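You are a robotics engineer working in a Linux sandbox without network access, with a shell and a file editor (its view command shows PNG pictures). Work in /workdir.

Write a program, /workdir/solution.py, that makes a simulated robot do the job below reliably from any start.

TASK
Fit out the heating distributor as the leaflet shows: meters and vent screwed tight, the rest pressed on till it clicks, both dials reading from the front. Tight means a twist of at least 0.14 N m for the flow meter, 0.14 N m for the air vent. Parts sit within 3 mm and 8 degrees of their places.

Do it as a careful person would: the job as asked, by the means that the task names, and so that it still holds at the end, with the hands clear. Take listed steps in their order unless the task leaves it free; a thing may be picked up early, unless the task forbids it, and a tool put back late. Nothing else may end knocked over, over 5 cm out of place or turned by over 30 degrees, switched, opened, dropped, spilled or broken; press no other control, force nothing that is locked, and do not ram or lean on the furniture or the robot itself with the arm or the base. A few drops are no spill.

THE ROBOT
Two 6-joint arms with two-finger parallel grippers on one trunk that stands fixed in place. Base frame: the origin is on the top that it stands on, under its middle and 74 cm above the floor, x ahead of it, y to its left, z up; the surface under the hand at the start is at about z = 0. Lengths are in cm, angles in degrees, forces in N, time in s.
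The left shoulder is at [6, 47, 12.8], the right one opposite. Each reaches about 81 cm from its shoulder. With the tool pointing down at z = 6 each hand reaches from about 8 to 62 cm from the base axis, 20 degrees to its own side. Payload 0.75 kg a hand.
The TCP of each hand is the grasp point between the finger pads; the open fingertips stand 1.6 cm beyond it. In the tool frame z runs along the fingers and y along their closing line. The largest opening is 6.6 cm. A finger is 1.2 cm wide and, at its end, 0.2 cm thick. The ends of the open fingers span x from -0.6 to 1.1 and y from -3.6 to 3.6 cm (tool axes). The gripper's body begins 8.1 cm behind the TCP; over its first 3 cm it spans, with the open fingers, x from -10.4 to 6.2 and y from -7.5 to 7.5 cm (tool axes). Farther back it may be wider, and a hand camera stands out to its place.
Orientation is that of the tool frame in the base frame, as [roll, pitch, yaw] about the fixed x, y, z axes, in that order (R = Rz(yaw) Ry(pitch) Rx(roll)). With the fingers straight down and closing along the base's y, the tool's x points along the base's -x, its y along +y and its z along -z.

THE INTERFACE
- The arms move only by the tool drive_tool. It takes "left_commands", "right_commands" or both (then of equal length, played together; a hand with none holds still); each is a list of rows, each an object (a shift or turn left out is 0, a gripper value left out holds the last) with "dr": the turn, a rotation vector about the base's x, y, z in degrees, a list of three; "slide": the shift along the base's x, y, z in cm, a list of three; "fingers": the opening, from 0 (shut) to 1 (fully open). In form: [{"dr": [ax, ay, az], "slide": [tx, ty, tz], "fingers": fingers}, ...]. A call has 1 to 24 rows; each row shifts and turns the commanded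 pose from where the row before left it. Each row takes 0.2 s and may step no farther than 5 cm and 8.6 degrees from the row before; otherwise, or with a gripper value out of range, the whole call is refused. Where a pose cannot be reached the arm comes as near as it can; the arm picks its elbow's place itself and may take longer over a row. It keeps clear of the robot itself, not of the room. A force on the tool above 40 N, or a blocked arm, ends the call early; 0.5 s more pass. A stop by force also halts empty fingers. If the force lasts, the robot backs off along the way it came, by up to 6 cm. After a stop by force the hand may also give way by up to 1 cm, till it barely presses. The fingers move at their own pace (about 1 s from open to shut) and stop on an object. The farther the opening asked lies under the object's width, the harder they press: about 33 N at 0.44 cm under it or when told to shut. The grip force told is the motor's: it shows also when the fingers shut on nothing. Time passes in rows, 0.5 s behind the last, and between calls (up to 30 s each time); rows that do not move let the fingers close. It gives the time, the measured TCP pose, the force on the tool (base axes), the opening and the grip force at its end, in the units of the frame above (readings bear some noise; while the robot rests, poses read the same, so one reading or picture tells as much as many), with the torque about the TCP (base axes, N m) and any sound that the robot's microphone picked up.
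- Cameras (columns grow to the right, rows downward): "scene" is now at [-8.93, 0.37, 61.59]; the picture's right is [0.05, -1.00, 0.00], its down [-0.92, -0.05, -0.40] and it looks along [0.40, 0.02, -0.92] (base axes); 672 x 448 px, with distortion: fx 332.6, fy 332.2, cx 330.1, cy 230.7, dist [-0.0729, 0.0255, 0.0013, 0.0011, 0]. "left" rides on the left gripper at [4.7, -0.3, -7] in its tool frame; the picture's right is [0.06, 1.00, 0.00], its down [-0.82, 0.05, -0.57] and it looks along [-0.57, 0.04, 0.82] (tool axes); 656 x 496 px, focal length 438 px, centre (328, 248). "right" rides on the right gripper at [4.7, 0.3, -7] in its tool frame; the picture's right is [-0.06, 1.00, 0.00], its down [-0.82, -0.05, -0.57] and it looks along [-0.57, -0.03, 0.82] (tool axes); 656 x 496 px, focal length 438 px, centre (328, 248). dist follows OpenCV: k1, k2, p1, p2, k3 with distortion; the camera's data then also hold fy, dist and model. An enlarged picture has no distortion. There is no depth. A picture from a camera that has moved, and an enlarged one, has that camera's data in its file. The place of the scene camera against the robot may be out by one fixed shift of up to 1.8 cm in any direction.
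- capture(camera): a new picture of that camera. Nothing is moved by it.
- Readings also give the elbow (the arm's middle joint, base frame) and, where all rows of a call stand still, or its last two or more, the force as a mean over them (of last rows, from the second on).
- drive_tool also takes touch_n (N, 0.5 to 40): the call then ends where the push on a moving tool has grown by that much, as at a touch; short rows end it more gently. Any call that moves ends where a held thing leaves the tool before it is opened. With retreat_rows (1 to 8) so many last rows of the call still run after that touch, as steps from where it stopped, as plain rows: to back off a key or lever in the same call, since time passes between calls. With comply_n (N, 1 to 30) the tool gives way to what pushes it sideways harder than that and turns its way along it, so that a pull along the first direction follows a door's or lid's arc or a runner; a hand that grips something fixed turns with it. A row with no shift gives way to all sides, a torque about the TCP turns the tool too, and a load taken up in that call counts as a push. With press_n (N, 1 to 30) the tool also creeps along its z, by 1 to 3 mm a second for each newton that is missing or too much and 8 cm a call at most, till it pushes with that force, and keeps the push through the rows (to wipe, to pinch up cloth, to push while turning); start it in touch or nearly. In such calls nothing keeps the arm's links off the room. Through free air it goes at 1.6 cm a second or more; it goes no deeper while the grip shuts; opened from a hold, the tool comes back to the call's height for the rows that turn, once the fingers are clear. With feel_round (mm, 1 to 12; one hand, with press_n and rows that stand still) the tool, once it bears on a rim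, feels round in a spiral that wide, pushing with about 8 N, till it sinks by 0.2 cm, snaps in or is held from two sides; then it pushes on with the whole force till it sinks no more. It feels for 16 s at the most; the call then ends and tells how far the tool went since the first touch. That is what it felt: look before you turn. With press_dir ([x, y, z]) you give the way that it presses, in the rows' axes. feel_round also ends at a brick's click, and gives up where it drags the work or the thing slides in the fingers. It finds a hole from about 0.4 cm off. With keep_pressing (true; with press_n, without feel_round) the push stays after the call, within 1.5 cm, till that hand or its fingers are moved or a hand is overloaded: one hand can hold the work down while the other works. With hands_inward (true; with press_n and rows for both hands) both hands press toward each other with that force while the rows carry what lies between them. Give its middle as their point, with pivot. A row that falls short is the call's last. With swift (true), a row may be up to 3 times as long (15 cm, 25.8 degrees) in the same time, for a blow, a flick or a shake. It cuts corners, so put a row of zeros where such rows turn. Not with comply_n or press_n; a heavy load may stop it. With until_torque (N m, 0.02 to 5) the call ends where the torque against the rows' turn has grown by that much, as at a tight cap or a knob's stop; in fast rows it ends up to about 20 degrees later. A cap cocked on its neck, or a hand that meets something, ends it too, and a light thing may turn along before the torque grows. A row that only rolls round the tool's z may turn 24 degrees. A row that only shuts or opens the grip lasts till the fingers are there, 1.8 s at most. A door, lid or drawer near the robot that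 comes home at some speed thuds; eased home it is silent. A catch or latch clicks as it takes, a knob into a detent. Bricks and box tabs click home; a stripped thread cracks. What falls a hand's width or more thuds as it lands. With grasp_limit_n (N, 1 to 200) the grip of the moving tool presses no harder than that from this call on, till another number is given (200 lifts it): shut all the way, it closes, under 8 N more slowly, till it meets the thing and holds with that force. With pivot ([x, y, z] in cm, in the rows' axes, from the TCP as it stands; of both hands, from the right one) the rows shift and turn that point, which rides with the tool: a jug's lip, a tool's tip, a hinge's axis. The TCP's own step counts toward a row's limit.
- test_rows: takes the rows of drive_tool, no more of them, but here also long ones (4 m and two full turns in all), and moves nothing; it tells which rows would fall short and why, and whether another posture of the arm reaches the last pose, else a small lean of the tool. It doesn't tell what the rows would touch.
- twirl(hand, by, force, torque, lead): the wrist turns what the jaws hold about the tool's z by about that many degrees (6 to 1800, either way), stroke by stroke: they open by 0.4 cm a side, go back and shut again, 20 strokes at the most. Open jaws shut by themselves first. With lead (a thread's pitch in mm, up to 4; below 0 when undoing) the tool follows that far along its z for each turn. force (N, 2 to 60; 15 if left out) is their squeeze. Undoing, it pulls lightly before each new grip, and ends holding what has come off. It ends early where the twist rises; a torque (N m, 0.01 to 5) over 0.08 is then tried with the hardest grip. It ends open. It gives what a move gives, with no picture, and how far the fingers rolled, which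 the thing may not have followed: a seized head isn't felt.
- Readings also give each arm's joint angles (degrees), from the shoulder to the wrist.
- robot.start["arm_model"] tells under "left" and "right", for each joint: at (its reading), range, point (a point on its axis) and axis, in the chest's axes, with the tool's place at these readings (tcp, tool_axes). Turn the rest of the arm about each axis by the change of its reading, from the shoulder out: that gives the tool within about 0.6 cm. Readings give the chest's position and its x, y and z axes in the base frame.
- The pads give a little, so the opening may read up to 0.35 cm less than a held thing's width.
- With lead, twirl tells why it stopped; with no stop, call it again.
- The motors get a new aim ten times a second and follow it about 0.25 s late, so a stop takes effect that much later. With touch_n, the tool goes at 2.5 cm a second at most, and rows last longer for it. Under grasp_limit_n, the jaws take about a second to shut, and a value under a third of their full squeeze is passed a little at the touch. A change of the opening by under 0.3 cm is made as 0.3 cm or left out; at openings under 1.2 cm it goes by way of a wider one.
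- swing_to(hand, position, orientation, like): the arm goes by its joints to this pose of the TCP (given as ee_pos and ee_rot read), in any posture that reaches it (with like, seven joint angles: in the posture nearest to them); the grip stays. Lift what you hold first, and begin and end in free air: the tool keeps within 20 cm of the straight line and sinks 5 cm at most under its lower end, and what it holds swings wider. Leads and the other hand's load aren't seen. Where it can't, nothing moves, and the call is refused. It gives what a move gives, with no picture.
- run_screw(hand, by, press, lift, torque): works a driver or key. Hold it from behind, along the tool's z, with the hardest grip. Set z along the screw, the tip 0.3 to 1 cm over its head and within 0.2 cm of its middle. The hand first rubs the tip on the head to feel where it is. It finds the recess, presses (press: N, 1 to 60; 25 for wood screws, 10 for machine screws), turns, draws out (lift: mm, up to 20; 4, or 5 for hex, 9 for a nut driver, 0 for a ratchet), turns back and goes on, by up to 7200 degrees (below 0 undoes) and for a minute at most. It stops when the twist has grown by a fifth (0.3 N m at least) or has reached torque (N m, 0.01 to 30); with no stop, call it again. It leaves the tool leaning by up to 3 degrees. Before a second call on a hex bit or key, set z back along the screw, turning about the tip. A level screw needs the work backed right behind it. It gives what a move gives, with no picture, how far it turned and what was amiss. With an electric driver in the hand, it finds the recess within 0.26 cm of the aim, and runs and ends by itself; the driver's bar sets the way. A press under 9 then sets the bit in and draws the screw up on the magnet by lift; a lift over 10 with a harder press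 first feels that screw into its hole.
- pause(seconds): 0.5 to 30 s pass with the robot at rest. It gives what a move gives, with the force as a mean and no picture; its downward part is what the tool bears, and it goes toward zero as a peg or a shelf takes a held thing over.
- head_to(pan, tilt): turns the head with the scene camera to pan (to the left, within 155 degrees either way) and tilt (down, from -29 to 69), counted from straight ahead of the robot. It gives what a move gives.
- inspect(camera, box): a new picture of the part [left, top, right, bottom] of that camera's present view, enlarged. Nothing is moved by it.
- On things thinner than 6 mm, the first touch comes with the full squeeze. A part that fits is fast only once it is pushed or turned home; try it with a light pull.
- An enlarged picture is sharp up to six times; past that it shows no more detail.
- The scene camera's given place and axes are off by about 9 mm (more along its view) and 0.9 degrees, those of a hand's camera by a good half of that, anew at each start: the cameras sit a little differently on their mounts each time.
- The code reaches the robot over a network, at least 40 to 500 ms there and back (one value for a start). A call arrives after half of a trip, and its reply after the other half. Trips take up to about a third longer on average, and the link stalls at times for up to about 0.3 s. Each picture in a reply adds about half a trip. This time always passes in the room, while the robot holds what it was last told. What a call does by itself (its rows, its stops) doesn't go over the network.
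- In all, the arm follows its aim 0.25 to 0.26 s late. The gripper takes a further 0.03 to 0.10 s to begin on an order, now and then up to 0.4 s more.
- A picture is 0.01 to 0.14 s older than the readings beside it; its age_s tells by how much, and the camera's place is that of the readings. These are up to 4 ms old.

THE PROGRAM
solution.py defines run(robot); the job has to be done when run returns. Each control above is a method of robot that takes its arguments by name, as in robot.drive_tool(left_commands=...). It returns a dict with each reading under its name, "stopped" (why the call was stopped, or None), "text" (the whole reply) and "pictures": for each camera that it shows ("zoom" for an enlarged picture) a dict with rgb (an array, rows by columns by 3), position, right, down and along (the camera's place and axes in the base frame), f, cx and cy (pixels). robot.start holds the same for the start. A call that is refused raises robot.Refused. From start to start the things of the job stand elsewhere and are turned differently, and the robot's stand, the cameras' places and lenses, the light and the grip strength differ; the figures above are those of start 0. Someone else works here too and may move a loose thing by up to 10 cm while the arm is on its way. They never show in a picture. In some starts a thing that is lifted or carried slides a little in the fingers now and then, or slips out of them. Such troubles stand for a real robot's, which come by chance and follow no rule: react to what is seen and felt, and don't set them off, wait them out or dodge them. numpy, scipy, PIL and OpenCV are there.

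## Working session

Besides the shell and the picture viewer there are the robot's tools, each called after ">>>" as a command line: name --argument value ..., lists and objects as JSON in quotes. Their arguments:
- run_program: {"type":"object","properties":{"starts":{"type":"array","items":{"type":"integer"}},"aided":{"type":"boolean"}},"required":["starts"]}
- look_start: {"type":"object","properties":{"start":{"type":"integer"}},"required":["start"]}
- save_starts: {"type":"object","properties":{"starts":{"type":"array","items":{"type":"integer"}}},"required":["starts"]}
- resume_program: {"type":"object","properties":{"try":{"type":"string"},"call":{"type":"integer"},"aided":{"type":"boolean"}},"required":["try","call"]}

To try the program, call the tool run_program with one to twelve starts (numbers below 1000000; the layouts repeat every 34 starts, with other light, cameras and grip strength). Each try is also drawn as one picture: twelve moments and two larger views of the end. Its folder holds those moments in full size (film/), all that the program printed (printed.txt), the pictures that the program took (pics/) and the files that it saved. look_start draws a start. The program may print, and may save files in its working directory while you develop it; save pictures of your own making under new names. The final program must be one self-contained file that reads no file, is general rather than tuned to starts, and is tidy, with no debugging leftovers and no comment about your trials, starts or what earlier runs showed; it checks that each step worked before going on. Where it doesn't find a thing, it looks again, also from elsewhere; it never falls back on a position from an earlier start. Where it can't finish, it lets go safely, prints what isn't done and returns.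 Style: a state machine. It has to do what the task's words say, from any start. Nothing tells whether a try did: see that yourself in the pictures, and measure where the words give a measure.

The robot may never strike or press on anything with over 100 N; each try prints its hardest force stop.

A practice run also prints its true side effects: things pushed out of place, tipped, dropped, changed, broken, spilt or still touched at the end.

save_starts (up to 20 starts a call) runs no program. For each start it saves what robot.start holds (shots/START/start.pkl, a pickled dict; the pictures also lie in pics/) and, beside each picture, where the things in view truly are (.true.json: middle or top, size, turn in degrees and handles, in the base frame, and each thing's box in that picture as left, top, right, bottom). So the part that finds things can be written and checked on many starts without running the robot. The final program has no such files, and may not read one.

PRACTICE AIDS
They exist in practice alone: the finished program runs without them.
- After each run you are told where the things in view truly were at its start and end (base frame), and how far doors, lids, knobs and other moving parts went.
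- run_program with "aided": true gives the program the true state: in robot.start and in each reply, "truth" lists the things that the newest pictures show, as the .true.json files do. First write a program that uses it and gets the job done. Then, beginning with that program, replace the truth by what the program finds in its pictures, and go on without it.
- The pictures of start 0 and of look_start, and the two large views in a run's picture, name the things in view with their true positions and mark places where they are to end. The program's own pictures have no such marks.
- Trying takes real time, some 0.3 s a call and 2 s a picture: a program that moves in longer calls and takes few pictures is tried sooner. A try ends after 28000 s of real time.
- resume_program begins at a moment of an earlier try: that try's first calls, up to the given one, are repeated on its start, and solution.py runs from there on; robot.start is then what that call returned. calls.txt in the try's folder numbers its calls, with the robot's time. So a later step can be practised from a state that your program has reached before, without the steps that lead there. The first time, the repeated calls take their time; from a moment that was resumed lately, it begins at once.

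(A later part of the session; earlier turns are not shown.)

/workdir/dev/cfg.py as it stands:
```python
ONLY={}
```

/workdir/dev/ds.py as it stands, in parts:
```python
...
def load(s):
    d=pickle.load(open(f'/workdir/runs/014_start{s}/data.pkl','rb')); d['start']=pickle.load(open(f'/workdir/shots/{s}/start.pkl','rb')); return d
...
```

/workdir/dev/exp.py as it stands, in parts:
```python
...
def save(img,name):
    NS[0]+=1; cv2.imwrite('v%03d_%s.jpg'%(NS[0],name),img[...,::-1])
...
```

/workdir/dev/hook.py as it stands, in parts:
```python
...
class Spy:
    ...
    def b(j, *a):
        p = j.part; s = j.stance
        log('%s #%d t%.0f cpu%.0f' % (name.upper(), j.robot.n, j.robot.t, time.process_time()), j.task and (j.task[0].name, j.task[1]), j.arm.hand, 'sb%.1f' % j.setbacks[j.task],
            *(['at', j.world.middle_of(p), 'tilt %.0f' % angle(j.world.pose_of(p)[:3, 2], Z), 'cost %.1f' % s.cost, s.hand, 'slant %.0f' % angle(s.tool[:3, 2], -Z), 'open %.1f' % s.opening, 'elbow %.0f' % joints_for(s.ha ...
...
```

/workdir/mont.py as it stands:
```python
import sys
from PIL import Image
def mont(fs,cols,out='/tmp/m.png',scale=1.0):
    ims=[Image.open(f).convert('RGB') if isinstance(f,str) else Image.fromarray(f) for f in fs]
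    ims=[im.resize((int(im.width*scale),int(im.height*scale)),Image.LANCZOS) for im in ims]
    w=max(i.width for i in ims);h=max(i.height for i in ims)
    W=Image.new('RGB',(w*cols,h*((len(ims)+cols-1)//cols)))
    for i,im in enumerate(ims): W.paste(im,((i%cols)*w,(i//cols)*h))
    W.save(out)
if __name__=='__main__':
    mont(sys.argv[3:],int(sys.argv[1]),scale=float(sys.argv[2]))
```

```bash
cd /workdir && W=200 ./L 30 116 611 705 | cut -c1-200 | head -150; ls runs/030_start116 | grep -E "06[1-9]|070" | head -60
```

```text
 spot #611 True sup 0.76 agr 0.97 shr 0.62 n1 moved [0.01 -0.08 -0.17] 1 tilt 1 seat [0.08 -0. -0.17] TRUE [0.02 0.21 0.13] tilt 0 yaw -4.0 z [9.0, 10.3]
CHOOSE #611 t1182 cpu78 ('lock collar', 0) left sb0.0
APPROACH #611 t1182 cpu79 ('adaptor ring', 3) left sb0.0 at [27. 27.94 1.72] tilt 0 cost 2.3 left slant 0 open 4.3 elbow 131
 spot #613 True sup 0.75 agr 0.95 shr 1.00 n2 moved [0.13 -0.24 0.01] 0 tilt 0 TRUE [-0.02 0.31 0.07] tilt 0 yaw -111.0 z [1.2, 2.3]
PICK #613 t1185 cpu79 ('adaptor ring', 3) left sb0.0 at [27.13 27.69 1.73] tilt 0 cost 2.1 left slant 0 open 4.3 elbow 131
 spot #615 True sup 0.78 agr 0.96 shr 1.00 n1 moved [-0.05 0.11 0.07] 0 tilt 0 TRUE [0.03 0.2 0.01] tilt 0 yaw -111.0 z [1.2, 2.3]
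 settle 0 [0.04 -0.07 -0.07]
 shut #618 tool moved [0.05 0.02 -0.1] F [3.1, -4.5, 0.5] T [0.04, 0.01, 0.05] w 3.10/33
 hold #620 True sup 0.74 agr 0.88 shr 1.00 n1 moved [0.04 0.01 -0.13] turn 0.8 grip [0.22 0.01 1.15] w 3.10 TRUE [0.01 0.12 -0.03] tilt 1 yaw -111.0 z [4.2, 5.4]
CARRY #620 t1193 cpu79 ('adaptor ring', 3) left sb0.0
 hold #622 True sup 0.72 agr 0.43 shr 1.00 n1 moved [0. 0. 0.01] turn 0.3 grip [0.22 0.01 1.16] w 3.10 TRUE [-0.05 0.17 -0.07] tilt 0 yaw -166.0 z [2.5, 3.6]
SET_DOWN #622 t1197 cpu79 ('adaptor ring', 3) left sb0.0 at [12.03 0.12 3.07] tilt 1 cost 2.1 left slant 1 open 4.3 elbow 85
 settle 1 [0.06 0.04 -0.01]
 down #625 [0.03 -0.04 0.24] F [-0.7, 3.2, 10.1] T [0.49, 0.02, 0.04] w 3.10/34
 spot #628 True sup 0.69 agr 0.74 shr 1.00 n2 moved [-0.04 0.04 -0.13] 0 tilt 0 TRUE [-0.01 0.21 0.19] tilt 0 yaw -166.0 z [0.0, 1.1]
CHOOSE #628 t1204 cpu80 ('adaptor ring', 3) left sb0.6
APPROACH #628 t1204 cpu80 ('adaptor ring', 3) left sb0.6 at [11.99 -0.02 0.41] tilt 0 cost 0.3 right slant 0 open 4.3 elbow 85
 spot #631 True sup 0.71 agr 0.79 shr 1.00 n2 moved [0.03 0.07 0.17] 0 tilt 0 TRUE [-0.04 0.14 0.02] tilt 0 yaw -166.0 z [0.0, 1.1]
PICK #631 t1216 cpu80 ('adaptor ring', 3) right sb0.6 at [12.02 0.06 0.58] tilt 0 cost 0.0 right slant 0 open 4.3 elbow 85
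 spot #633 False sup 0.08 agr 0.00 shr 1.00 n1 moved [0. 0. 0.] 0 tilt 0 
MISHAP #633 pick the adaptor ring isn't where it was
RECOVER #633 t1218 cpu80 ('adaptor ring', 3) right sb1.6
CHOOSE #635 t1221 cpu80 ('adaptor ring', 3) right sb1.6
APPROACH #635 t1221 cpu80 ('adaptor ring', 3) right sb1.6 at [12.02 0.06 0.58] tilt 0 cost 0.4 right slant 0 open 4.3 elbow 85
 D 0.84 92 [0.12 0.11 -0. 0.02 0.07 0.05]
 spot #638 False sup 0.06 agr 0.00 shr 1.00 n1 moved [0. 0. 0.] 0 tilt 0 
LOST #638 t1230 cpu81 ('adaptor ring', 3) right sb1.6
 D 0.83 1587 [-0.23 -0.18 -0.02 -0.02 0.02 -0.43]
 survey scene [0, 0, 0, 3, 4, 1, 1] missing [0, 0, 0, 1, 0, 0, 0]
CHOOSE #648 t1237 cpu85 ('adaptor ring', 3) right sb2.3
SEARCH #648 t1237 cpu85 ('adaptor ring', 3) right sb2.3
 survey scene [0, 0, 0, 3, 4, 1, 1] missing [0, 0, 0, 1, 0, 0, 0]
 D 0.72 199 [-0.39 -0.37 0.05 -0.04 -0.05 -0.32]
 D 0.79 343 [0.26 0.28 0.01 -0.02 0.03 0.28]
 D 0.79 71 [0.04 -0.17 -0.02 -0.01 -0.05 -0.51]
 D 0.78 1317 [0.14 0.05 0.04 -0.01 0.09 -0.14]
 D 0.75 396 [-0.54 0.14 -0.05 -0.02 -0.02 0.35]
 D 0.82 113 [0.32 -0.09 0.03 0.05 0.01 -0.23]
CHOOSE #701 t1324 cpu92 ('adaptor ring', 3) right sb2.3
APPROACH #701 t1324 cpu92 ('adaptor ring', 3) right sb2.3 at [20.28 30.36 1.66] tilt 0 cost 2.3 left slant 0 open 4.3 elbow 144
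 spot #704 True sup 0.71 agr 0.95 shr 1.00 n2 moved [0.05 -0.07 0.06] 0 tilt 0 TRUE [0.13 0.24 0.08] tilt 0 yaw -127.0 z [1.2, 2.3]
PICK #704 t1332 cpu93 ('adaptor ring', 3) left sb2.3 at [20.32 30.29 1.72] tilt 0 cost 2.0 left slant 0 open 4.3 elbow 144
d0633_spot.pkl
d0638_spot.pkl
d0648_survey.pkl
d0656_survey.pkl
v0611.jpg
v0613.jpg
v0615.jpg
v0620.jpg
v0622.jpg
v0628.jpg
v0631.jpg
v0633.jpg
v0638.jpg
v0648.jpg
v0656.jpg
v0704.jpg
v0706.jpg
```

```bash
cd /workdir && python3 mont.py 3 0.8 runs/030_start116/v0631.jpg runs/030_start116/v0633.jpg runs/030_start116/v0638.jpg runs/030_start116/v0648.jpg runs/030_start116/v0656.jpg; python3 -c "
from PIL import Image
for n in ['0631','0648','0656']: print(Image.open('runs/030_start116/v%s.jpg'%n).size)"; ls runs/030_start116 | grep -v "^v0\|^d0\|^v1\|^d1"; cat dev/hook.py | head -150
```

```text
(656, 496)
(1916, 862)
(1916, 862)
calls.txt
film
film.png
lags.pkl
log.txt
pics
printed.txt
solution.py


# ======== dev hook
import os, sys, time, traceback, resource
np.set_printoptions(precision=2, suppress=True, linewidth=200)
LOG = open('log.txt', 'w')
def log(*a): print(*a, file=LOG, flush=True)
class Spy:
    def __init__(s, r): s.r = r; s.start = r.start; s.Refused = r.Refused; s.n = 0; s.t = 0; s.truth = r.start.get('truth'); s.last = r.start; s.said = ''
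    def __getattr__(s, name):
        def call(**k):
            x = getattr(s.r, name)(**k); s.n += 1; s.t = x.get('time_s', s.t); s.truth = x.get('truth', s.truth)
            if 'left_width' in x: s.last = x
            extra = [l for l in x['text'].split('\n') if l.strip() and not l.startswith(('left_', 'right_', 'time_s', 'chest', 'head pan', 'stops so far', 'left joints', 'right joints'))]
            extra = [l for l in extra if 'joints allow a turn' not in l]
            if extra and (name == 'drive_tool' or x.get('heard')): log('  #%d' % s.n, name, '|'.join(extra)[:300])
            return x
        return call
J = [None]
def rel_truth(kind, p):
    R = J[0].robot
    if not R.truth: return ''
    D = [t for t in R.truth if t['name'] == 'heating distributor'][0]; G = J[0].calibration.site(DISTRIBUTOR) @ inverse(pose([*D['centre'][:2], 0]) @ about(2, D['yaw']))
    L = [t for t in R.truth if t['name'] == kind.name and length(place(G, t['centre']) - p) < 2]
    return ' TRUE %s tilt %s yaw %s z %s' % (place(G, L[0]['centre']) - p, L[0]['tilt'], L[0]['yaw'], L[0]['foot_top_z']) if L else ''
def draw(v, solid, T, img, col, others=()):
    P, _ = v.open_edges(solid, T, others)
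    for u in v.pixels(place(T, P))[::2]: cv2.circle(img, (int(u[0] * 16), int(u[1] * 16)), 10, col, -1, cv2.LINE_AA, 4)
def snap(view, tag):
    W = J[0].world; img = np.clip(view.rgb / max(1, view.gain[1]) if view.source[0] == 'scene' else view.rgb, 0, 255).astype(np.uint8)
    if view.source[0] == 'scene':
        for p in W.parts: draw(view, p.kind.solid, W.pose_of(p), img, (0, 255, 0))
    else:
        p = J[0].part
        if p: draw(view, p.kind.solid, W.pose_of(p), img, (0, 255, 0), W.occluders([p]))
    cv2.putText(img, '%d %s' % (J[0].robot.n, tag), (5, 22), 0, 0.7, (255, 255, 0), 2); cv2.imwrite('v%04d.jpg' % J[0].robot.n, img[..., ::-1], [cv2.IMWRITE_JPEG_QUALITY, 80])
def wrap_(cls, name, after=None, before=None):
    f = getattr(cls, name)
    @functools.wraps(f)
    def g(self, *a, **k):
        c = before(self, *a, **k) if before else None
        r = f(self, *a, **k)
        if after: after(self, r, c, *a, **k)
        return r
    setattr(cls, name, g)
def head(name):
    def b(j, *a):
        p = j.part; s = j.stance
        log('%s #%d t%.0f cpu%.0f' % (name.upper(), j.robot.n, j.robot.t, time.process_time()), j.task and (j.task[0].name, j.task[1]), j.arm.hand, 'sb%.1f' % j.setbacks[j.task],
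            *(['at', j.world.middle_of(p), 'tilt %.0f' % angle(j.world.pose_of(p)[:3, 2], Z), 'cost %.1f' % s.cost, s.hand, 'slant %.0f' % angle(s.tool[:3, 2], -Z), 'open %.1f' % s.opening, 'elbow %.0f' % joints_for(s.hand, s.tool)[2]] if p and s and s.tool is not None and p in j.world.parts and name in ('approach', 'pick', 'perch', 'set_down', 'press_on_top') else []))
    return b
for n in 'draw_off get_bearings choose search approach lost pick carry put_away set_down perch press turn screw face recover finish make_room come_away press_on_top'.split():
    if hasattr(Job, n): wrap_(Job, n, before=head(n))
LAST = [None]; TRK = []
def a_track(W, r, c, *a, **k): TRK.append(r); LAST[0] = max(TRK, key=lambda s: 2 * s.support + s.agreement)
wrap_(World, 'track', a_track)
def dump(view, tag, **more):
    import pickle
    j = J[0]; W = j.world
    pickle.dump(dict(rgb=np.clip(view.rgb, 0, 255).astype(np.uint8), f=view.focal, c=view.centre, camera=view.camera, gain=view.gain, name=view.source[0], opening=j.arm.opening, tool=j.arm.tool, mount=j.calibration.mount(j.arm.hand), sites=(W.distributor, W.bench, W.leaflet), parts=[(p.kind.name, p.pose, p.trust, p.seat, p.home, p is j.part) for p in W.parts], **more), open('d%04d_%s.pkl' % (j.robot.n, tag), 'wb'))
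def sq(s): return 'sup %.2f agr %.2f shr %.2f n%d' % (s.support, s.agreement, s.share, len(TRK)) if s else '-'
def a_spot(W, r, c, view, part, *a, **k):
    if part is J[0].part:
        f = W.pose_of(part); log('   spot #%d' % J[0].robot.n, r, sq(LAST[0]), 'moved', W.middle_of(part) - c[0], '%.0f' % angle(f[:3, 2], c[1]), 'tilt %.0f' % angle(f[:3, 2], Z), *(['seat', part.pose[:3, 3] - part.kind.seats[part.seat]] if part.seat is not None else []), rel_truth(part.kind, W.middle_of(part))); snap(view, 'spot %s' % r); r or dump(view, 'spot')
wrap_(World, 'spot', a_spot, lambda W, view, part, *a, **k: (W.middle_of(part), W.pose_of(part)[:3, 2], TRK.clear()))
def a_prep(W, r, c, view):
    d = twist_to(c, W.distributor)
    if r and (length(d[:3]) > 0.15 or r.support < 0.6): log('   D', '%.2f' % r.support, r.count, d)
    if not r and length(J[0].arm.tool[:3, 3] - W.distributor[:3, 3]) < 22 and J[0].arm.tool[2, 3] > 10: log('   D none')
wrap_(World, 'prepare', a_prep, lambda W, view: W.distributor)
def a_surv(W, r, c, view):
    if view.source[0] == 'scene' or len(W.parts) != c: log('   survey', view.source[0], [len(W.loose(k)) for k in ALL], 'missing', [W.missing(k) for k in ALL]); snap(view, 'survey'); view.source[0] == 'scene' and any(W.missing(k) for k in ALL) and dump(view, 'survey')
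wrap_(World, 'survey', a_surv, lambda W, *a, **k: len(W.parts)); wrap_(World, 'fill_in', a_surv, lambda W, *a, **k: len(W.parts))
def a_hold(j, r, c, view, slack):
    a, b = inverse(c), inverse(j.grasp); m = j.part.kind.grip.height * Z
    log('   hold #%d' % j.robot.n, r, sq(LAST[0]), 'moved', place(b, m) - place(a, m), 'turn %.1f' % angle(a[:3, 2], b[:3, 2]), 'grip', place(b, m), 'w %.2f' % j.arm.opening, rel_truth(j.part.kind, j.world.middle_of(j.part))); snap(view, 'hold %s' % r); (r and len(TRK) < 2) or dump(view, 'hold', grasp=c)
wrap_(Job, 'check_hold', a_hold, lambda j, *a: (TRK.clear(), j.grasp)[1])
def armstate(a):
    r = J[0].robot.last; return 'F %s T %s w %.2f/%.0f' % (r[a.hand + '_force'], r[a.hand + '_torque'], a.opening, r[a.hand + '_gripper_force'])
def seatstate(j):
    T = inverse(j.plan.seat) @ j.arm.tool @ inverse(j.grasp); return 'rel %s %s' % (T[:3, 3], np.degrees(T[:2, 2]))
wrap_(Arm, 'glide', lambda a, r, c, *g, **k: k.get('free') is False and log('   down #%d' % J[0].robot.n, twist_to(g[-1], a.tool)[:3], seatstate(J[0]) if J[0].grasp is not None and length(J[0].offset()) < 4 else '', armstate(a)))
wrap_(Arm, 'push', lambda a, r, c, goal, force, point: log('   push', force[2], seatstate(J[0]) if J[0].grasp is not None else twist_to(goal, a.tool), armstate(a)))
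wrap_(Arm, 'fingers', lambda a, r, c, o, **k: o == 0 and log('   shut #%d' % J[0].robot.n, 'tool moved', twist_to(c, a.tool)[:3], armstate(a)), lambda a, *x, **k: a.tool)
wrap_(Arm, 'settle', lambda a, r, c, goal, tol, *x, **k: tol < 0.5 and log('   settle', J[0].robot.n - c, twist_to(a.tool, goal)[:3]), lambda *x, **k: J[0].robot.n)
wrap_(Job, 'sweep', lambda j, r, c, frame, grasp, start, end, *a, **k: j.grasp is not None and log('   sweep %.0f>%.0f' % (start, end), 'turned %.0f' % j.part.turned, 'off', twist_to(frame @ about(2, end) @ grasp, j.arm.tool)[:3], armstate(j.arm)))
wrap_(Job, 'misturn', lambda j, r, c, view: (log('   misturn', r), snap(view, 'misturn %s' % r)))
wrap_(Job, 'pressed', lambda j, r, c, view: j.part.kind in DIALS and j.part.seat is not None and j.misturn(view))
wrap_(Job, 'after', before=lambda j, state, m: log('MISHAP #%d' % j.robot.n, state.__name__, m, *([] if isinstance(m, Mishap) else ['PYERR', traceback.format_exc()])))
LAGS = []
wrap_(Arm, 'follow', lambda a, r, c, path, *x, **k: k.get('free', True) and LAGS.append((a.hand, path[-1], a.joints, c)), lambda a, *x, **k: a.joints)
ALL = KINDS
def run(robot):
    import pickle, glob
    cfg = {}; exec(open('/workdir/dev/cfg.py').read(), globals(), cfg)
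    start = next((int(f.split('/')[-2]) for f in glob.glob('/workdir/shots/*/start.pkl') if cfg['ONLY'].get(int(f.split('/')[-2])) and pickle.load(open(f, 'rb'))['pictures']['scene']['f'] == robot.start['pictures']['scene']['f']), None)
    J[0] = job = Job(Spy(robot))
    if start is not None:
        keep = cfg['ONLY'][start]
        for k in ALL:
            for i in range(len(k.seats)):
                if k not in keep and (k, i) not in keep: job.setbacks[k, i] = 99
    try: job.run()
    except Exception: log(traceback.format_exc()); print('CRASH', traceback.format_exc()[-400:])
    log('END #%d t%.0f cpu%.0f mem%d' % (job.robot.n, job.robot.t, time.process_time(), resource.getrusage(resource.RUSAGE_SELF).ru_maxrss / 1024), job.calibration.state)
    pickle.dump(LAGS, open('lags.pkl', 'wb'))
```

View /tmp/m.png

```text
read_image /tmp/m.png failed: ret.returncode=1, ret.stderr=b'convert: the picture is 4596x1378 pixels; each side may be at most 4096\n'
```

```bash
cd /workdir && python3 mont.py 3 0.8 runs/030_start116/v0631.jpg runs/030_start116/v0633.jpg runs/030_start116/v0638.jpg
```

```text
(no output)
```

View /tmp/m.png

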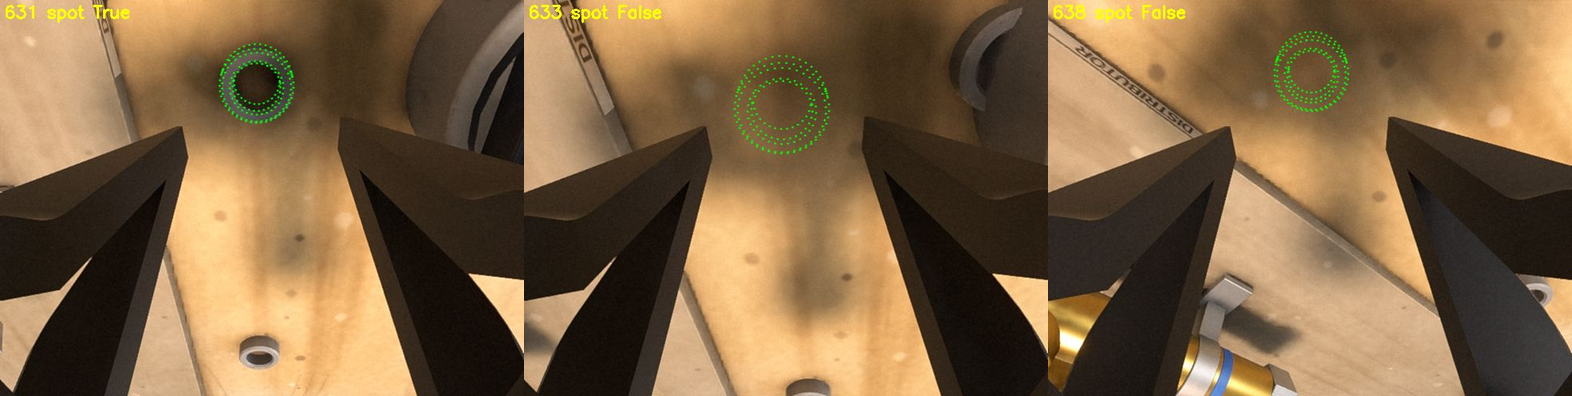

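View /workdir/runs/030_start116/v0648.jpg

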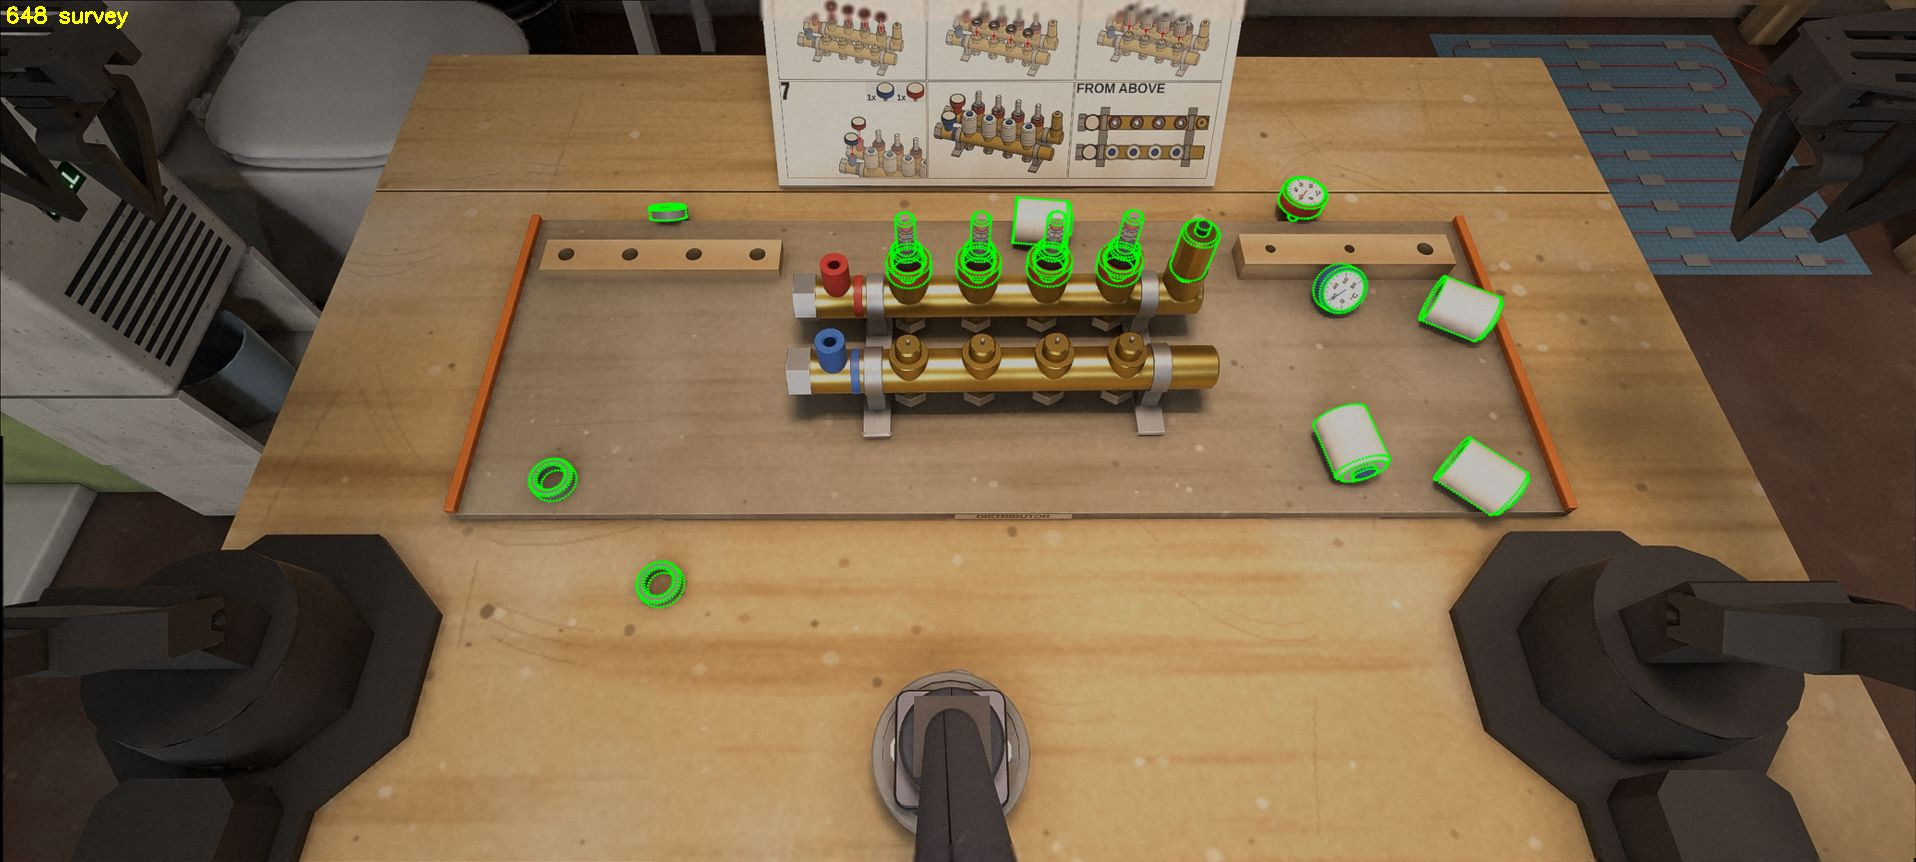

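```bash
cd /workdir && python3 -c "
import pickle, numpy as np, cv2
from PIL import Image
d=pickle.load(open('runs/030_start116/d0633_spot.pkl','rb')); a=d['rgb']
print(d['camera'])
s=pickle.load(open('runs/030_start116/d0648_survey.pkl','rb')); b=s['rgb']
a=(255*(a/255.)**0.6).astype(np.uint8)
A=cv2.resize(a[0:250,400:656],None,fx=3,fy=3,interpolation=cv2.INTER_CUBIC)
B=cv2.resize(b[612:862,820:1076],None,fx=3,fy=3,interpolation=cv2.INTER_CUBIC)
Image.fromarray(np.hstack([A,B])).save('/tmp/m.png')
"; ls runs/030_start116/pics | wc -l; ls runs/030_start116/pics | head -20
```

```text
[[-9.95062515e-01  8.08521787e-02  5.75631567e-02  1.14376030e+01]
 [ 9.92500768e-02  8.09914443e-01  5.78089973e-01 -4.44982205e+00]
 [ 1.18601903e-04  5.80948810e-01 -8.13940087e-01  1.24049001e+01]
 [ 0.00000000e+00  0.00000000e+00  0.00000000e+00  1.00000000e+00]]
814
000_left.json
000_left.png
000_right.json
000_right.png
000_scene.json
000_scene.png
005_scene.json
005_scene.png
006_zoom.json
006_zoom.png
007_zoom.json
007_zoom.png
008_zoom.json
008_zoom.png
009_zoom.json
009_zoom.png
010_zoom.json
010_zoom.png
011_zoom.json
011_zoom.png
```

View /tmp/m.png

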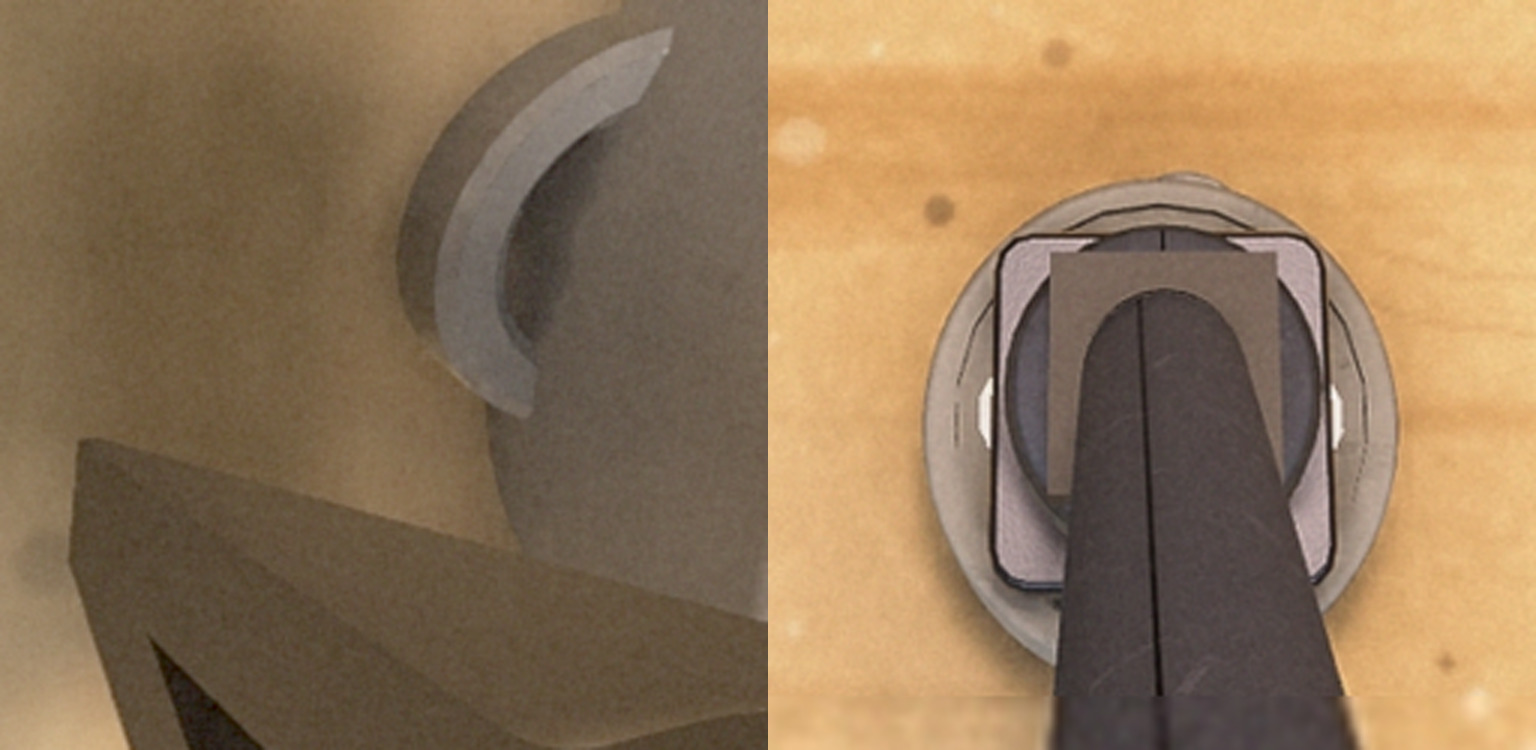

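```bash
cd /workdir && cat src/h_planning*
```

```text
# ------------------------------------------------------------------ planning
# A grasp is the tool's pose in the part's frame. It leans from the part's axis about the line
# that the fingers close along; spun about that axis, it is the same grasp.

LEANS = np.arange(-180, 180, 5.0)
STAND_OFF = 7.0
FINGER_POINTS = np.vstack([lattice(FINGER_CORNERS, (12, 2, 4)),
                           lattice(box((1.2, 2.75), (0.4, 4.2), (-8.1, -4.1)).corners, (2, 4, 3))])
# How wide a gap the fingers leave round a part, how far they then keep from other things, and what that costs.
FINGER_ROOM = ((0.55, 0.4, 0), (0.45, 0.2, 0.5), (0.35, 0, 1.5), (0.2, 0, 3))
SET_DOWN_COST, REGRASP_COST, SPARE_COST, PUT_AWAY_COST = 2.0, 1.2, 2.5, 25.0
SPOT_AREAS = ((20, 0), (12, 0), (19, 8), (19, -8), (11, 9), (11, -9), (24, 22), (24, -22), (31, 35), (31, -35))

Stance = namedtuple("Stance", "cost hand tool opening")
NO_STANCE = Stance(np.inf, None, None, None)


@functools.cache
def body_points(stretch=0.0):
    """Points round the room that the hand's body passes through as it comes in over this stretch."""
    blocks = [block.corners - np.outer([1, 0] * 4, Z * stretch) for block in HAND_BLOCKS]
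    return np.vstack([lattice(corners, 2 + (np.ptp(corners, axis=0) / 2.2).astype(int)) for corners in blocks])


def finger_points(opening):
    points = FINGER_POINTS + Y * opening / 2
    return np.vstack([points, points * [1, -1, 1]])


def backed_off(tool, distance):
    return tool @ pose(-Z * distance)


@functools.cache
def grasps_of(kind, spare=()):
    """The grasps at each lean, for the usual grip or a spare one."""
    height, depth, offset, floor = *(spare or kind.grip[:2]), *kind.grip[2:]
    grasps = pose(Z * height) @ about(1, LEANS) @ POINTING_DOWN @ pose((-offset, 0, depth - FINGERTIP))
    lowest = place_all(grasps, FINGER_CORNERS[:2])[..., 2].min(1)
    grasps[:, 2, 3] += np.maximum(floor - lowest, 0) * (np.abs(LEANS) <= 65)
    return grasps


def strain(hand, tools):
    """What it costs the arm to take up these poses. Stretched out, it can't move finely or push."""
    joints = joints_for(hand, tools)
    margins = joint_margins(joints)
    cost = 2 * np.sum(ramp(margins, 14, 0) ** 2, -1) + np.abs(joints[..., 3]) / 250 + np.abs(joints[..., 5]) / 600
    cost += 4 * ramp(joints[..., 2], 74, 31) ** 2
    return np.where(margins.min(-1) > 3, cost, np.inf)


def crowding(terrain, kind, tools):
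    """What the things round the hand cost at these poses, and how far it may open there."""
    cost, opening = np.full(len(tools), np.inf), np.zeros(len(tools))
    left = np.flatnonzero(terrain.headroom(place_all(tools, finger_points(2 * kind.radius + 0.3))) > 0.05)
    body = place_all(tools[left], body_points(STAND_OFF))
    clear = terrain.headroom(body, 0.8) > 0.5
    left, snug = left[clear], 1.5 * ramp(terrain.headroom(body[clear], 1.6), 1.6, 0.4)
    for gap, margin, price in FINGER_ROOM:
        clear = terrain.headroom(place_all(tools[left], finger_points(2 * (kind.radius + gap))), margin) > 0.05
        cost[left[clear]], opening[left[clear]] = price + snug[clear], 2 * (kind.radius + gap)
        left, snug = left[~clear], snug[~clear]
    sight_line = line((4.7, 0, -7 - STAND_OFF), (0, 0, 0), 0.7)
    return cost + 1.5 * (terrain.headroom(place_all(tools, sight_line)) < 0), opening


def rated(hand, kind, frame, grasps, terrain, step=10):
    """Costs, tool poses and openings for grasps (rows) spun round a part's axis (columns)."""
    tools = frame @ about(2, np.arange(0, 360, step)) @ grasps[:, None]
    slant, cant = angle(tools[..., :3, 2], -Z), np.degrees(np.abs(np.arcsin(np.clip(tools[..., 2, 1], -1, 1))))
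    cost, opening = np.where((slant < 76) & (cant < 41), (slant / 40) ** 2 + (cant / 15) ** 2, np.inf), 0 * slant
    live = np.isfinite(cost)
    cost[live] += (strain(hand, tools[live]) + strain(hand, shifted(tools[live], 1.5 * Z))) / 2
    live = np.isfinite(cost)
    if live.any():
        extra, opening[live] = crowding(terrain, kind, tools[live])
        cost[live] += extra
    return cost, tools, opening


def longest_stroke(hand, cost, tools):
    """The indices of the longest clockwise run of spins that the arm can turn through."""
    joints, count = joints_for(hand, tools), len(tools)
    usable = np.isfinite(cost) & (cost < cost.min() + 2)
    best, run = [], []
    for index in np.arange(2 * count, 0, -1) % count:
        if not usable[index] or (run and np.abs(joints[index] - joints[run[-1]]).max() > 35):
            run = []
        if usable[index]:
            run.append(index)
            best = max(best, run[:], key=len)
    return best[:count]


def driving_costs(hand, kind, seat, terrain):
    """What it costs with each grasp to screw or press a part home."""
    costs = np.full(len(LEANS), np.inf)
    near = np.flatnonzero(np.abs(LEANS) <= 35)
    for index, cost, tools in zip(near, *rated(hand, kind, seat, grasps_of(kind)[near], terrain)[:2]):
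        if kind in TURNED:
            stroke = longest_stroke(hand, cost, tools)
            if len(stroke) > 4:
                costs[index] = cost[stroke].mean() + 25 / len(stroke) + (LEANS[index] / 10) ** 2
        else:
            costs[index] = cost.min() + (LEANS[index] / 12) ** 2
    return costs


def flat_spots(terrain, ground, reach):
    """One place in each area where the ground is flat and bare that far round."""
    ring = np.vstack([about(2, np.arange(0, 360, 10))[:, :3, 0] * radius for radius in line(0, reach, 0.5)])
    for area in SPOT_AREAS:
        points = np.pad(area + grid(*[np.arange(-4.5, 5, 1.5)] * 2).reshape(-1, 2), ((0, 0), (0, 1)))
        points[:, 2] = ground.height(points)
        around = points[:, None] + ring
        flat = (np.abs(terrain.height(around) - points[:, 2:]).max(1) < 0.1) & (points[:, 2] < BOARD_TOP + 0.1)
        if flat.any():
            clutter = np.mean(terrain.height(points[:, None] + 2 * ring * [1, 1, 0]) > BOARD_TOP + 0.1, 1)
            yield points[flat][np.argmin((length(points[:, :2] - area) + 25 * clutter)[flat])]


def resting_poses(kind, terrain, ground, lying):
    """Poses to set a part down in on its way, each with the risk that it doesn't stay so."""
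    skin, risk = kind.solid.skin(0.5), 2.0 if kind in THREADED else 0.5 if kind in DIALS else 0.0
    found = [(pose(point), risk) for point in flat_spots(terrain, ground, kind.radius + 1.2)]
    for point in flat_spots(terrain, ground, kind.solid.size + 0.8) if lying else ():
        for heading in range(0, 360, 30):
            frame = pose(point) @ about(2, heading) @ about(1, 90) @ pose(-Z * kind.grip.height)
            found.append((shifted(frame, Z * (point[2] - place(frame, skin)[:, 2].min())), 1.0))
    return found


def squared_up(grasp):
    """The same grasp, spun so that the fingers close along the part's y."""
    return about(2, 90 - bearing(grasp[:3, 1])) @ grasp


class Plan:
    """The cheapest ways to bring a part of some kind home in one seat, by way of the table if need be.

    Unless it has to `fetch` the part, that rests in the seat already. One that is put `aside` goes only to the table.
    """

    def __init__(self, world, kind, index, fetch, aside=False):
        self.world, self.kind, self.index, self.aside = world, kind, index, aside
        terrain = self.terrain()
        self.driving = {hand: driving_costs(hand, kind, self.seat, terrain) for hand in HANDS}
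        self.regrasp = REGRASP_COST + min(costs.min() for costs in self.driving.values())
        self.finishing = {hand: np.minimum(self.driving[hand] + (np.inf if kind in TURNED else 0), self.regrasp)
                          for hand in HANDS}
        self.spots, self.onward = [], {(): self.driving}
        self.spares = kind.spares if fetch else ()
        if fetch:
            self.add_spots(terrain, any(part.pose[2, 2] < 0.5 for part in world.loose(kind)))

    @property
    def seat(self):
        return self.world.seat(self.kind, self.index)

    def terrain(self, part=None):
        return self.world.terrain([part, self.world.seated(self.kind, self.index)])

    def costs_at(self, frame, terrain, spare=(), step=30):
        """What it costs each hand, at each lean, to hold a part at this pose."""
        return np.array([rated(hand, self.kind, frame, grasps_of(self.kind, spare), terrain, step)[0].min(1)
                         for hand in HANDS])

    def direct(self, terrain, spare=()):
        return self.costs_at(self.seat, terrain, spare, 20) + [self.finishing[hand] for hand in HANDS]

    def add_spots(self, terrain, lying):
        """Works out what it costs to go on from each place where a part could be set down."""
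        poses = resting_poses(self.kind, terrain, self.world.ground, lying)
        costs = np.reshape([self.costs_at(frame, terrain) for frame, _ in poses], (-1, len(HANDS), len(LEANS)))
        direct = onward = self.direct(terrain)
        for _ in range(3):
            values = np.add((costs + onward).min((1, 2)), [risk for _, risk in poses]) + SET_DOWN_COST
            by_table = (costs + values[:, None, None]).min(0, initial=np.inf)
            onward = np.minimum(direct, by_table)
        onward = by_table if self.aside else onward
        self.onward[()] = dict(zip(HANDS, np.minimum(onward, PUT_AWAY_COST)))
        self.spots = [(frame, value) for (frame, _), value in zip(poses, values) if np.isfinite(value)]

    def onward_with(self, spare):
        """What it costs each hand, at each lean, to go on with a part that it holds."""
        if spare not in self.onward:
            terrain = self.terrain()
            ways = [self.direct(terrain, spare),
                    *(self.costs_at(frame, terrain, spare) + value for frame, value in self.spots)]
            self.onward[spare] = dict(zip(HANDS, np.minimum(np.min(ways, 0), PUT_AWAY_COST) + SPARE_COST))
        return self.onward[spare]

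    def reluctance(self, arm, tools, inertia=0.3):
        """A cost for a change of posture, and for poses like those that have gone wrong or been blocked."""
        cost = inertia * ramp(np.abs(joints_for(arm.hand, backed_off(tools, STAND_OFF)) - arm.joints).max(-1), 5, 40)
        for tool in self.world.shunned:
            near = length(tools[..., :3, 3] - tool[:3, 3]) < 2.5
            cost += near * ramp(angle(tools[..., :3, 0], tool[:3, 0]), 40, 10)
        for tool in self.world.barred:
            cost[np.abs((tools - tool) * [5, 5, 5, 1]).max((-1, -2)) < 1] = np.inf
        return cost

    def blindness(self, tools):
        """A cost for poses from which the hand's camera sees little of the distributor."""
        ahead = np.sum((tools[..., :3, 3] - self.world.distributor[:3, 3]) * tools[..., :3, 0] * [1, 1, 0], -1)
        return 1.5 * ramp(ahead, -3, -11)

    def best_pick(self, part, arms, inertia=0.3):
        """The cheapest way to take hold of a part, with the cost of all that follows."""
        terrain, frame, best = self.world.terrain([part]), self.world.grasp_frame(part), NO_STANCE
        for spare in [(), *self.spares]:
            for hand, arm in arms.items():
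                cost, tools, opening = rated(hand, self.kind, frame, grasps_of(self.kind, spare), terrain)
                if cost.min() + SPARE_COST * bool(spare) < best.cost:
                    cost += self.onward_with(spare)[hand][:, None] + self.reluctance(arm, tools, inertia)
                    index = np.unravel_index(cost.argmin(), cost.shape)
                    best = Stance(cost[index], hand, tools[index], opening[index]) if cost[index] < best.cost else best
            if best.cost < 9:
                break
        return best

    def best_drop(self, part, arm, grasp, seat_allowed=True):
        """The stance at the cheapest place for a held part, and whether that is the seat."""
        terrain, choices = self.terrain(part), []
        targets = [(self.seat, self.finishing[arm.hand][nearest_lean(grasp)], True)] if seat_allowed else []
        tips = place(grasp, finger_points(2 * self.kind.radius))
        for frame, value in self.spots:
            if terrain.headroom(place(frame, self.kind.solid.skin(0.5)), 0.8) > -0.1:
                short = np.clip(0.15 - terrain.headroom(place(frame, tips)), 0, 0.6)
                targets.append((shifted(frame, short * Z), value + 3 * short, False))
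        for frame, value, is_seat in targets:
            (cost,), (tools,), (opening,) = rated(arm.hand, self.kind, frame, grasp[None], terrain)
            cost += value + self.reluctance(arm, tools) + is_seat * self.blindness(tools)
            best = cost.argmin()
            choices.append((Stance(cost[best], arm.hand, tools[best], opening[best]), is_seat))
        return min(choices, key=lambda choice: choice[0].cost, default=(NO_STANCE, False))

    def any_drop(self, part, arm, grasp):
        """A stance to let a held part go just over bare ground, however it then comes to lie."""
        terrain, reach = self.terrain(part), self.kind.solid.size + 1
        held = place(inverse(grasp), self.kind.solid.skin(0.5))
        middle, points = held.mean(0), np.vstack([held, finger_points(arm.opening + 1)])
        spins, leans = np.arange(0, 360, 20.0), np.arange(-40, 41, 10.0)
        turns = (about(2, spins) @ about(1, leans)[:, None] @ POINTING_DOWN @ pose(-middle)).reshape(-1, 4, 4)
        tools = np.array([pose(point) @ turns for point in flat_spots(terrain, self.world.ground, reach)])
        tools[..., 2, 3] += 0.1 - terrain.headroom(place_all(tools, points))
        tilts = angle((tools @ inverse(grasp))[..., :3, 2], Z)
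        cost = strain(arm.hand, tools) + np.abs(tilts[..., None] - self.kind.tilts[0]).min(-1) / 10
        cost += tools[..., 2, 3] + 20 * (terrain.headroom(place_all(tools, body_points()), 0.8) < 0.5)
        best = np.unravel_index(cost.argmin(), cost.shape)
        return Stance(cost[best], arm.hand, tools[best], 2 * self.kind.radius + 1)

    def best_stroke(self, part):
        """The hand, the grasp, the clockwise run of spins and the opening to turn a seated part with."""
        hand = min(HANDS, key=lambda hand: self.driving[hand].min())
        grasp = grasps_of(self.kind)[self.driving[hand].argmin()]
        (cost,), (tools,), (opening,) = rated(hand, self.kind, self.seat, grasp[None], self.terrain(part))
        run = longest_stroke(hand, cost, tools)
        return hand, grasp, 10.0 * (run[0] - np.arange(len(run))), opening[run].min()


def on_top(kind, seat, tool):
    """The tool's pose, turned like this one, with its fingertips on a part that is home."""
    tip = (0.35 - 0.35 * np.clip(tool[2, 0] / 0.15, -1, 1), 0, FINGERTIP)
    return shifted(tool, place(seat, kind.tread[1] * Z) - place(tool, tip))


def nearest_lean(grasp):
    return np.abs(wrap(LEANS - np.degrees(np.arctan2(grasp[2, 0], -grasp[2, 2])))).argmin()


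def way(hand, joints, goal, points, terrain):
    """A path of joint angles to a tool pose that keeps these points of the hand clear, as low as may be."""
    start, choices = tool_at(hand, joints), []
    for height, detour in itertools.product((0, 5, 8, 11, 14, 17, 20, 24, 28), (False, True)):
        up, over = (shifted(tool, Z * max(0, height - place(tool, points)[:, 2].min())) for tool in (start, goal))
        stops = [joints_toward(hand, up), joints_toward(hand, over)]
        if detour:
            middle = (stops[0] + stops[1]) / 2
            bent = joints_for(hand, pose((*SHOULDER[hand][:2], height + 4)) @ pose(36 * X) @ POINTING_DOWN)
            stops.insert(1, np.r_[middle[0], bent[1:5], middle[5]])
        trail = np.vstack([line(a, b, 2.5) for a, b in zip(stops, stops[1:])])
        room = terrain.headroom(place_all(tool_at(hand, trail), points), 1.4).min()
        choices.append((room, [*straight(hand, start, up), *stops[1:], *straight(hand, over, goal)]))
        if room > 1.5:
            break
    return max(choices, key=lambda choice: choice[0])[1]


def looking_at(hand, point, distance, spin=0, lean=0):
    """A tool pose from which the hand's camera sees a point, leaning outward."""
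    facing = pose(point) @ about(2, bearing(np.subtract(point, SHOULDER[hand])) + spin) @ about(1, -lean)
    return within_reach(hand, facing @ POINTING_DOWN @ pose((0.3 * distance - 4.7, 0, 7 - 0.95 * distance)))
```

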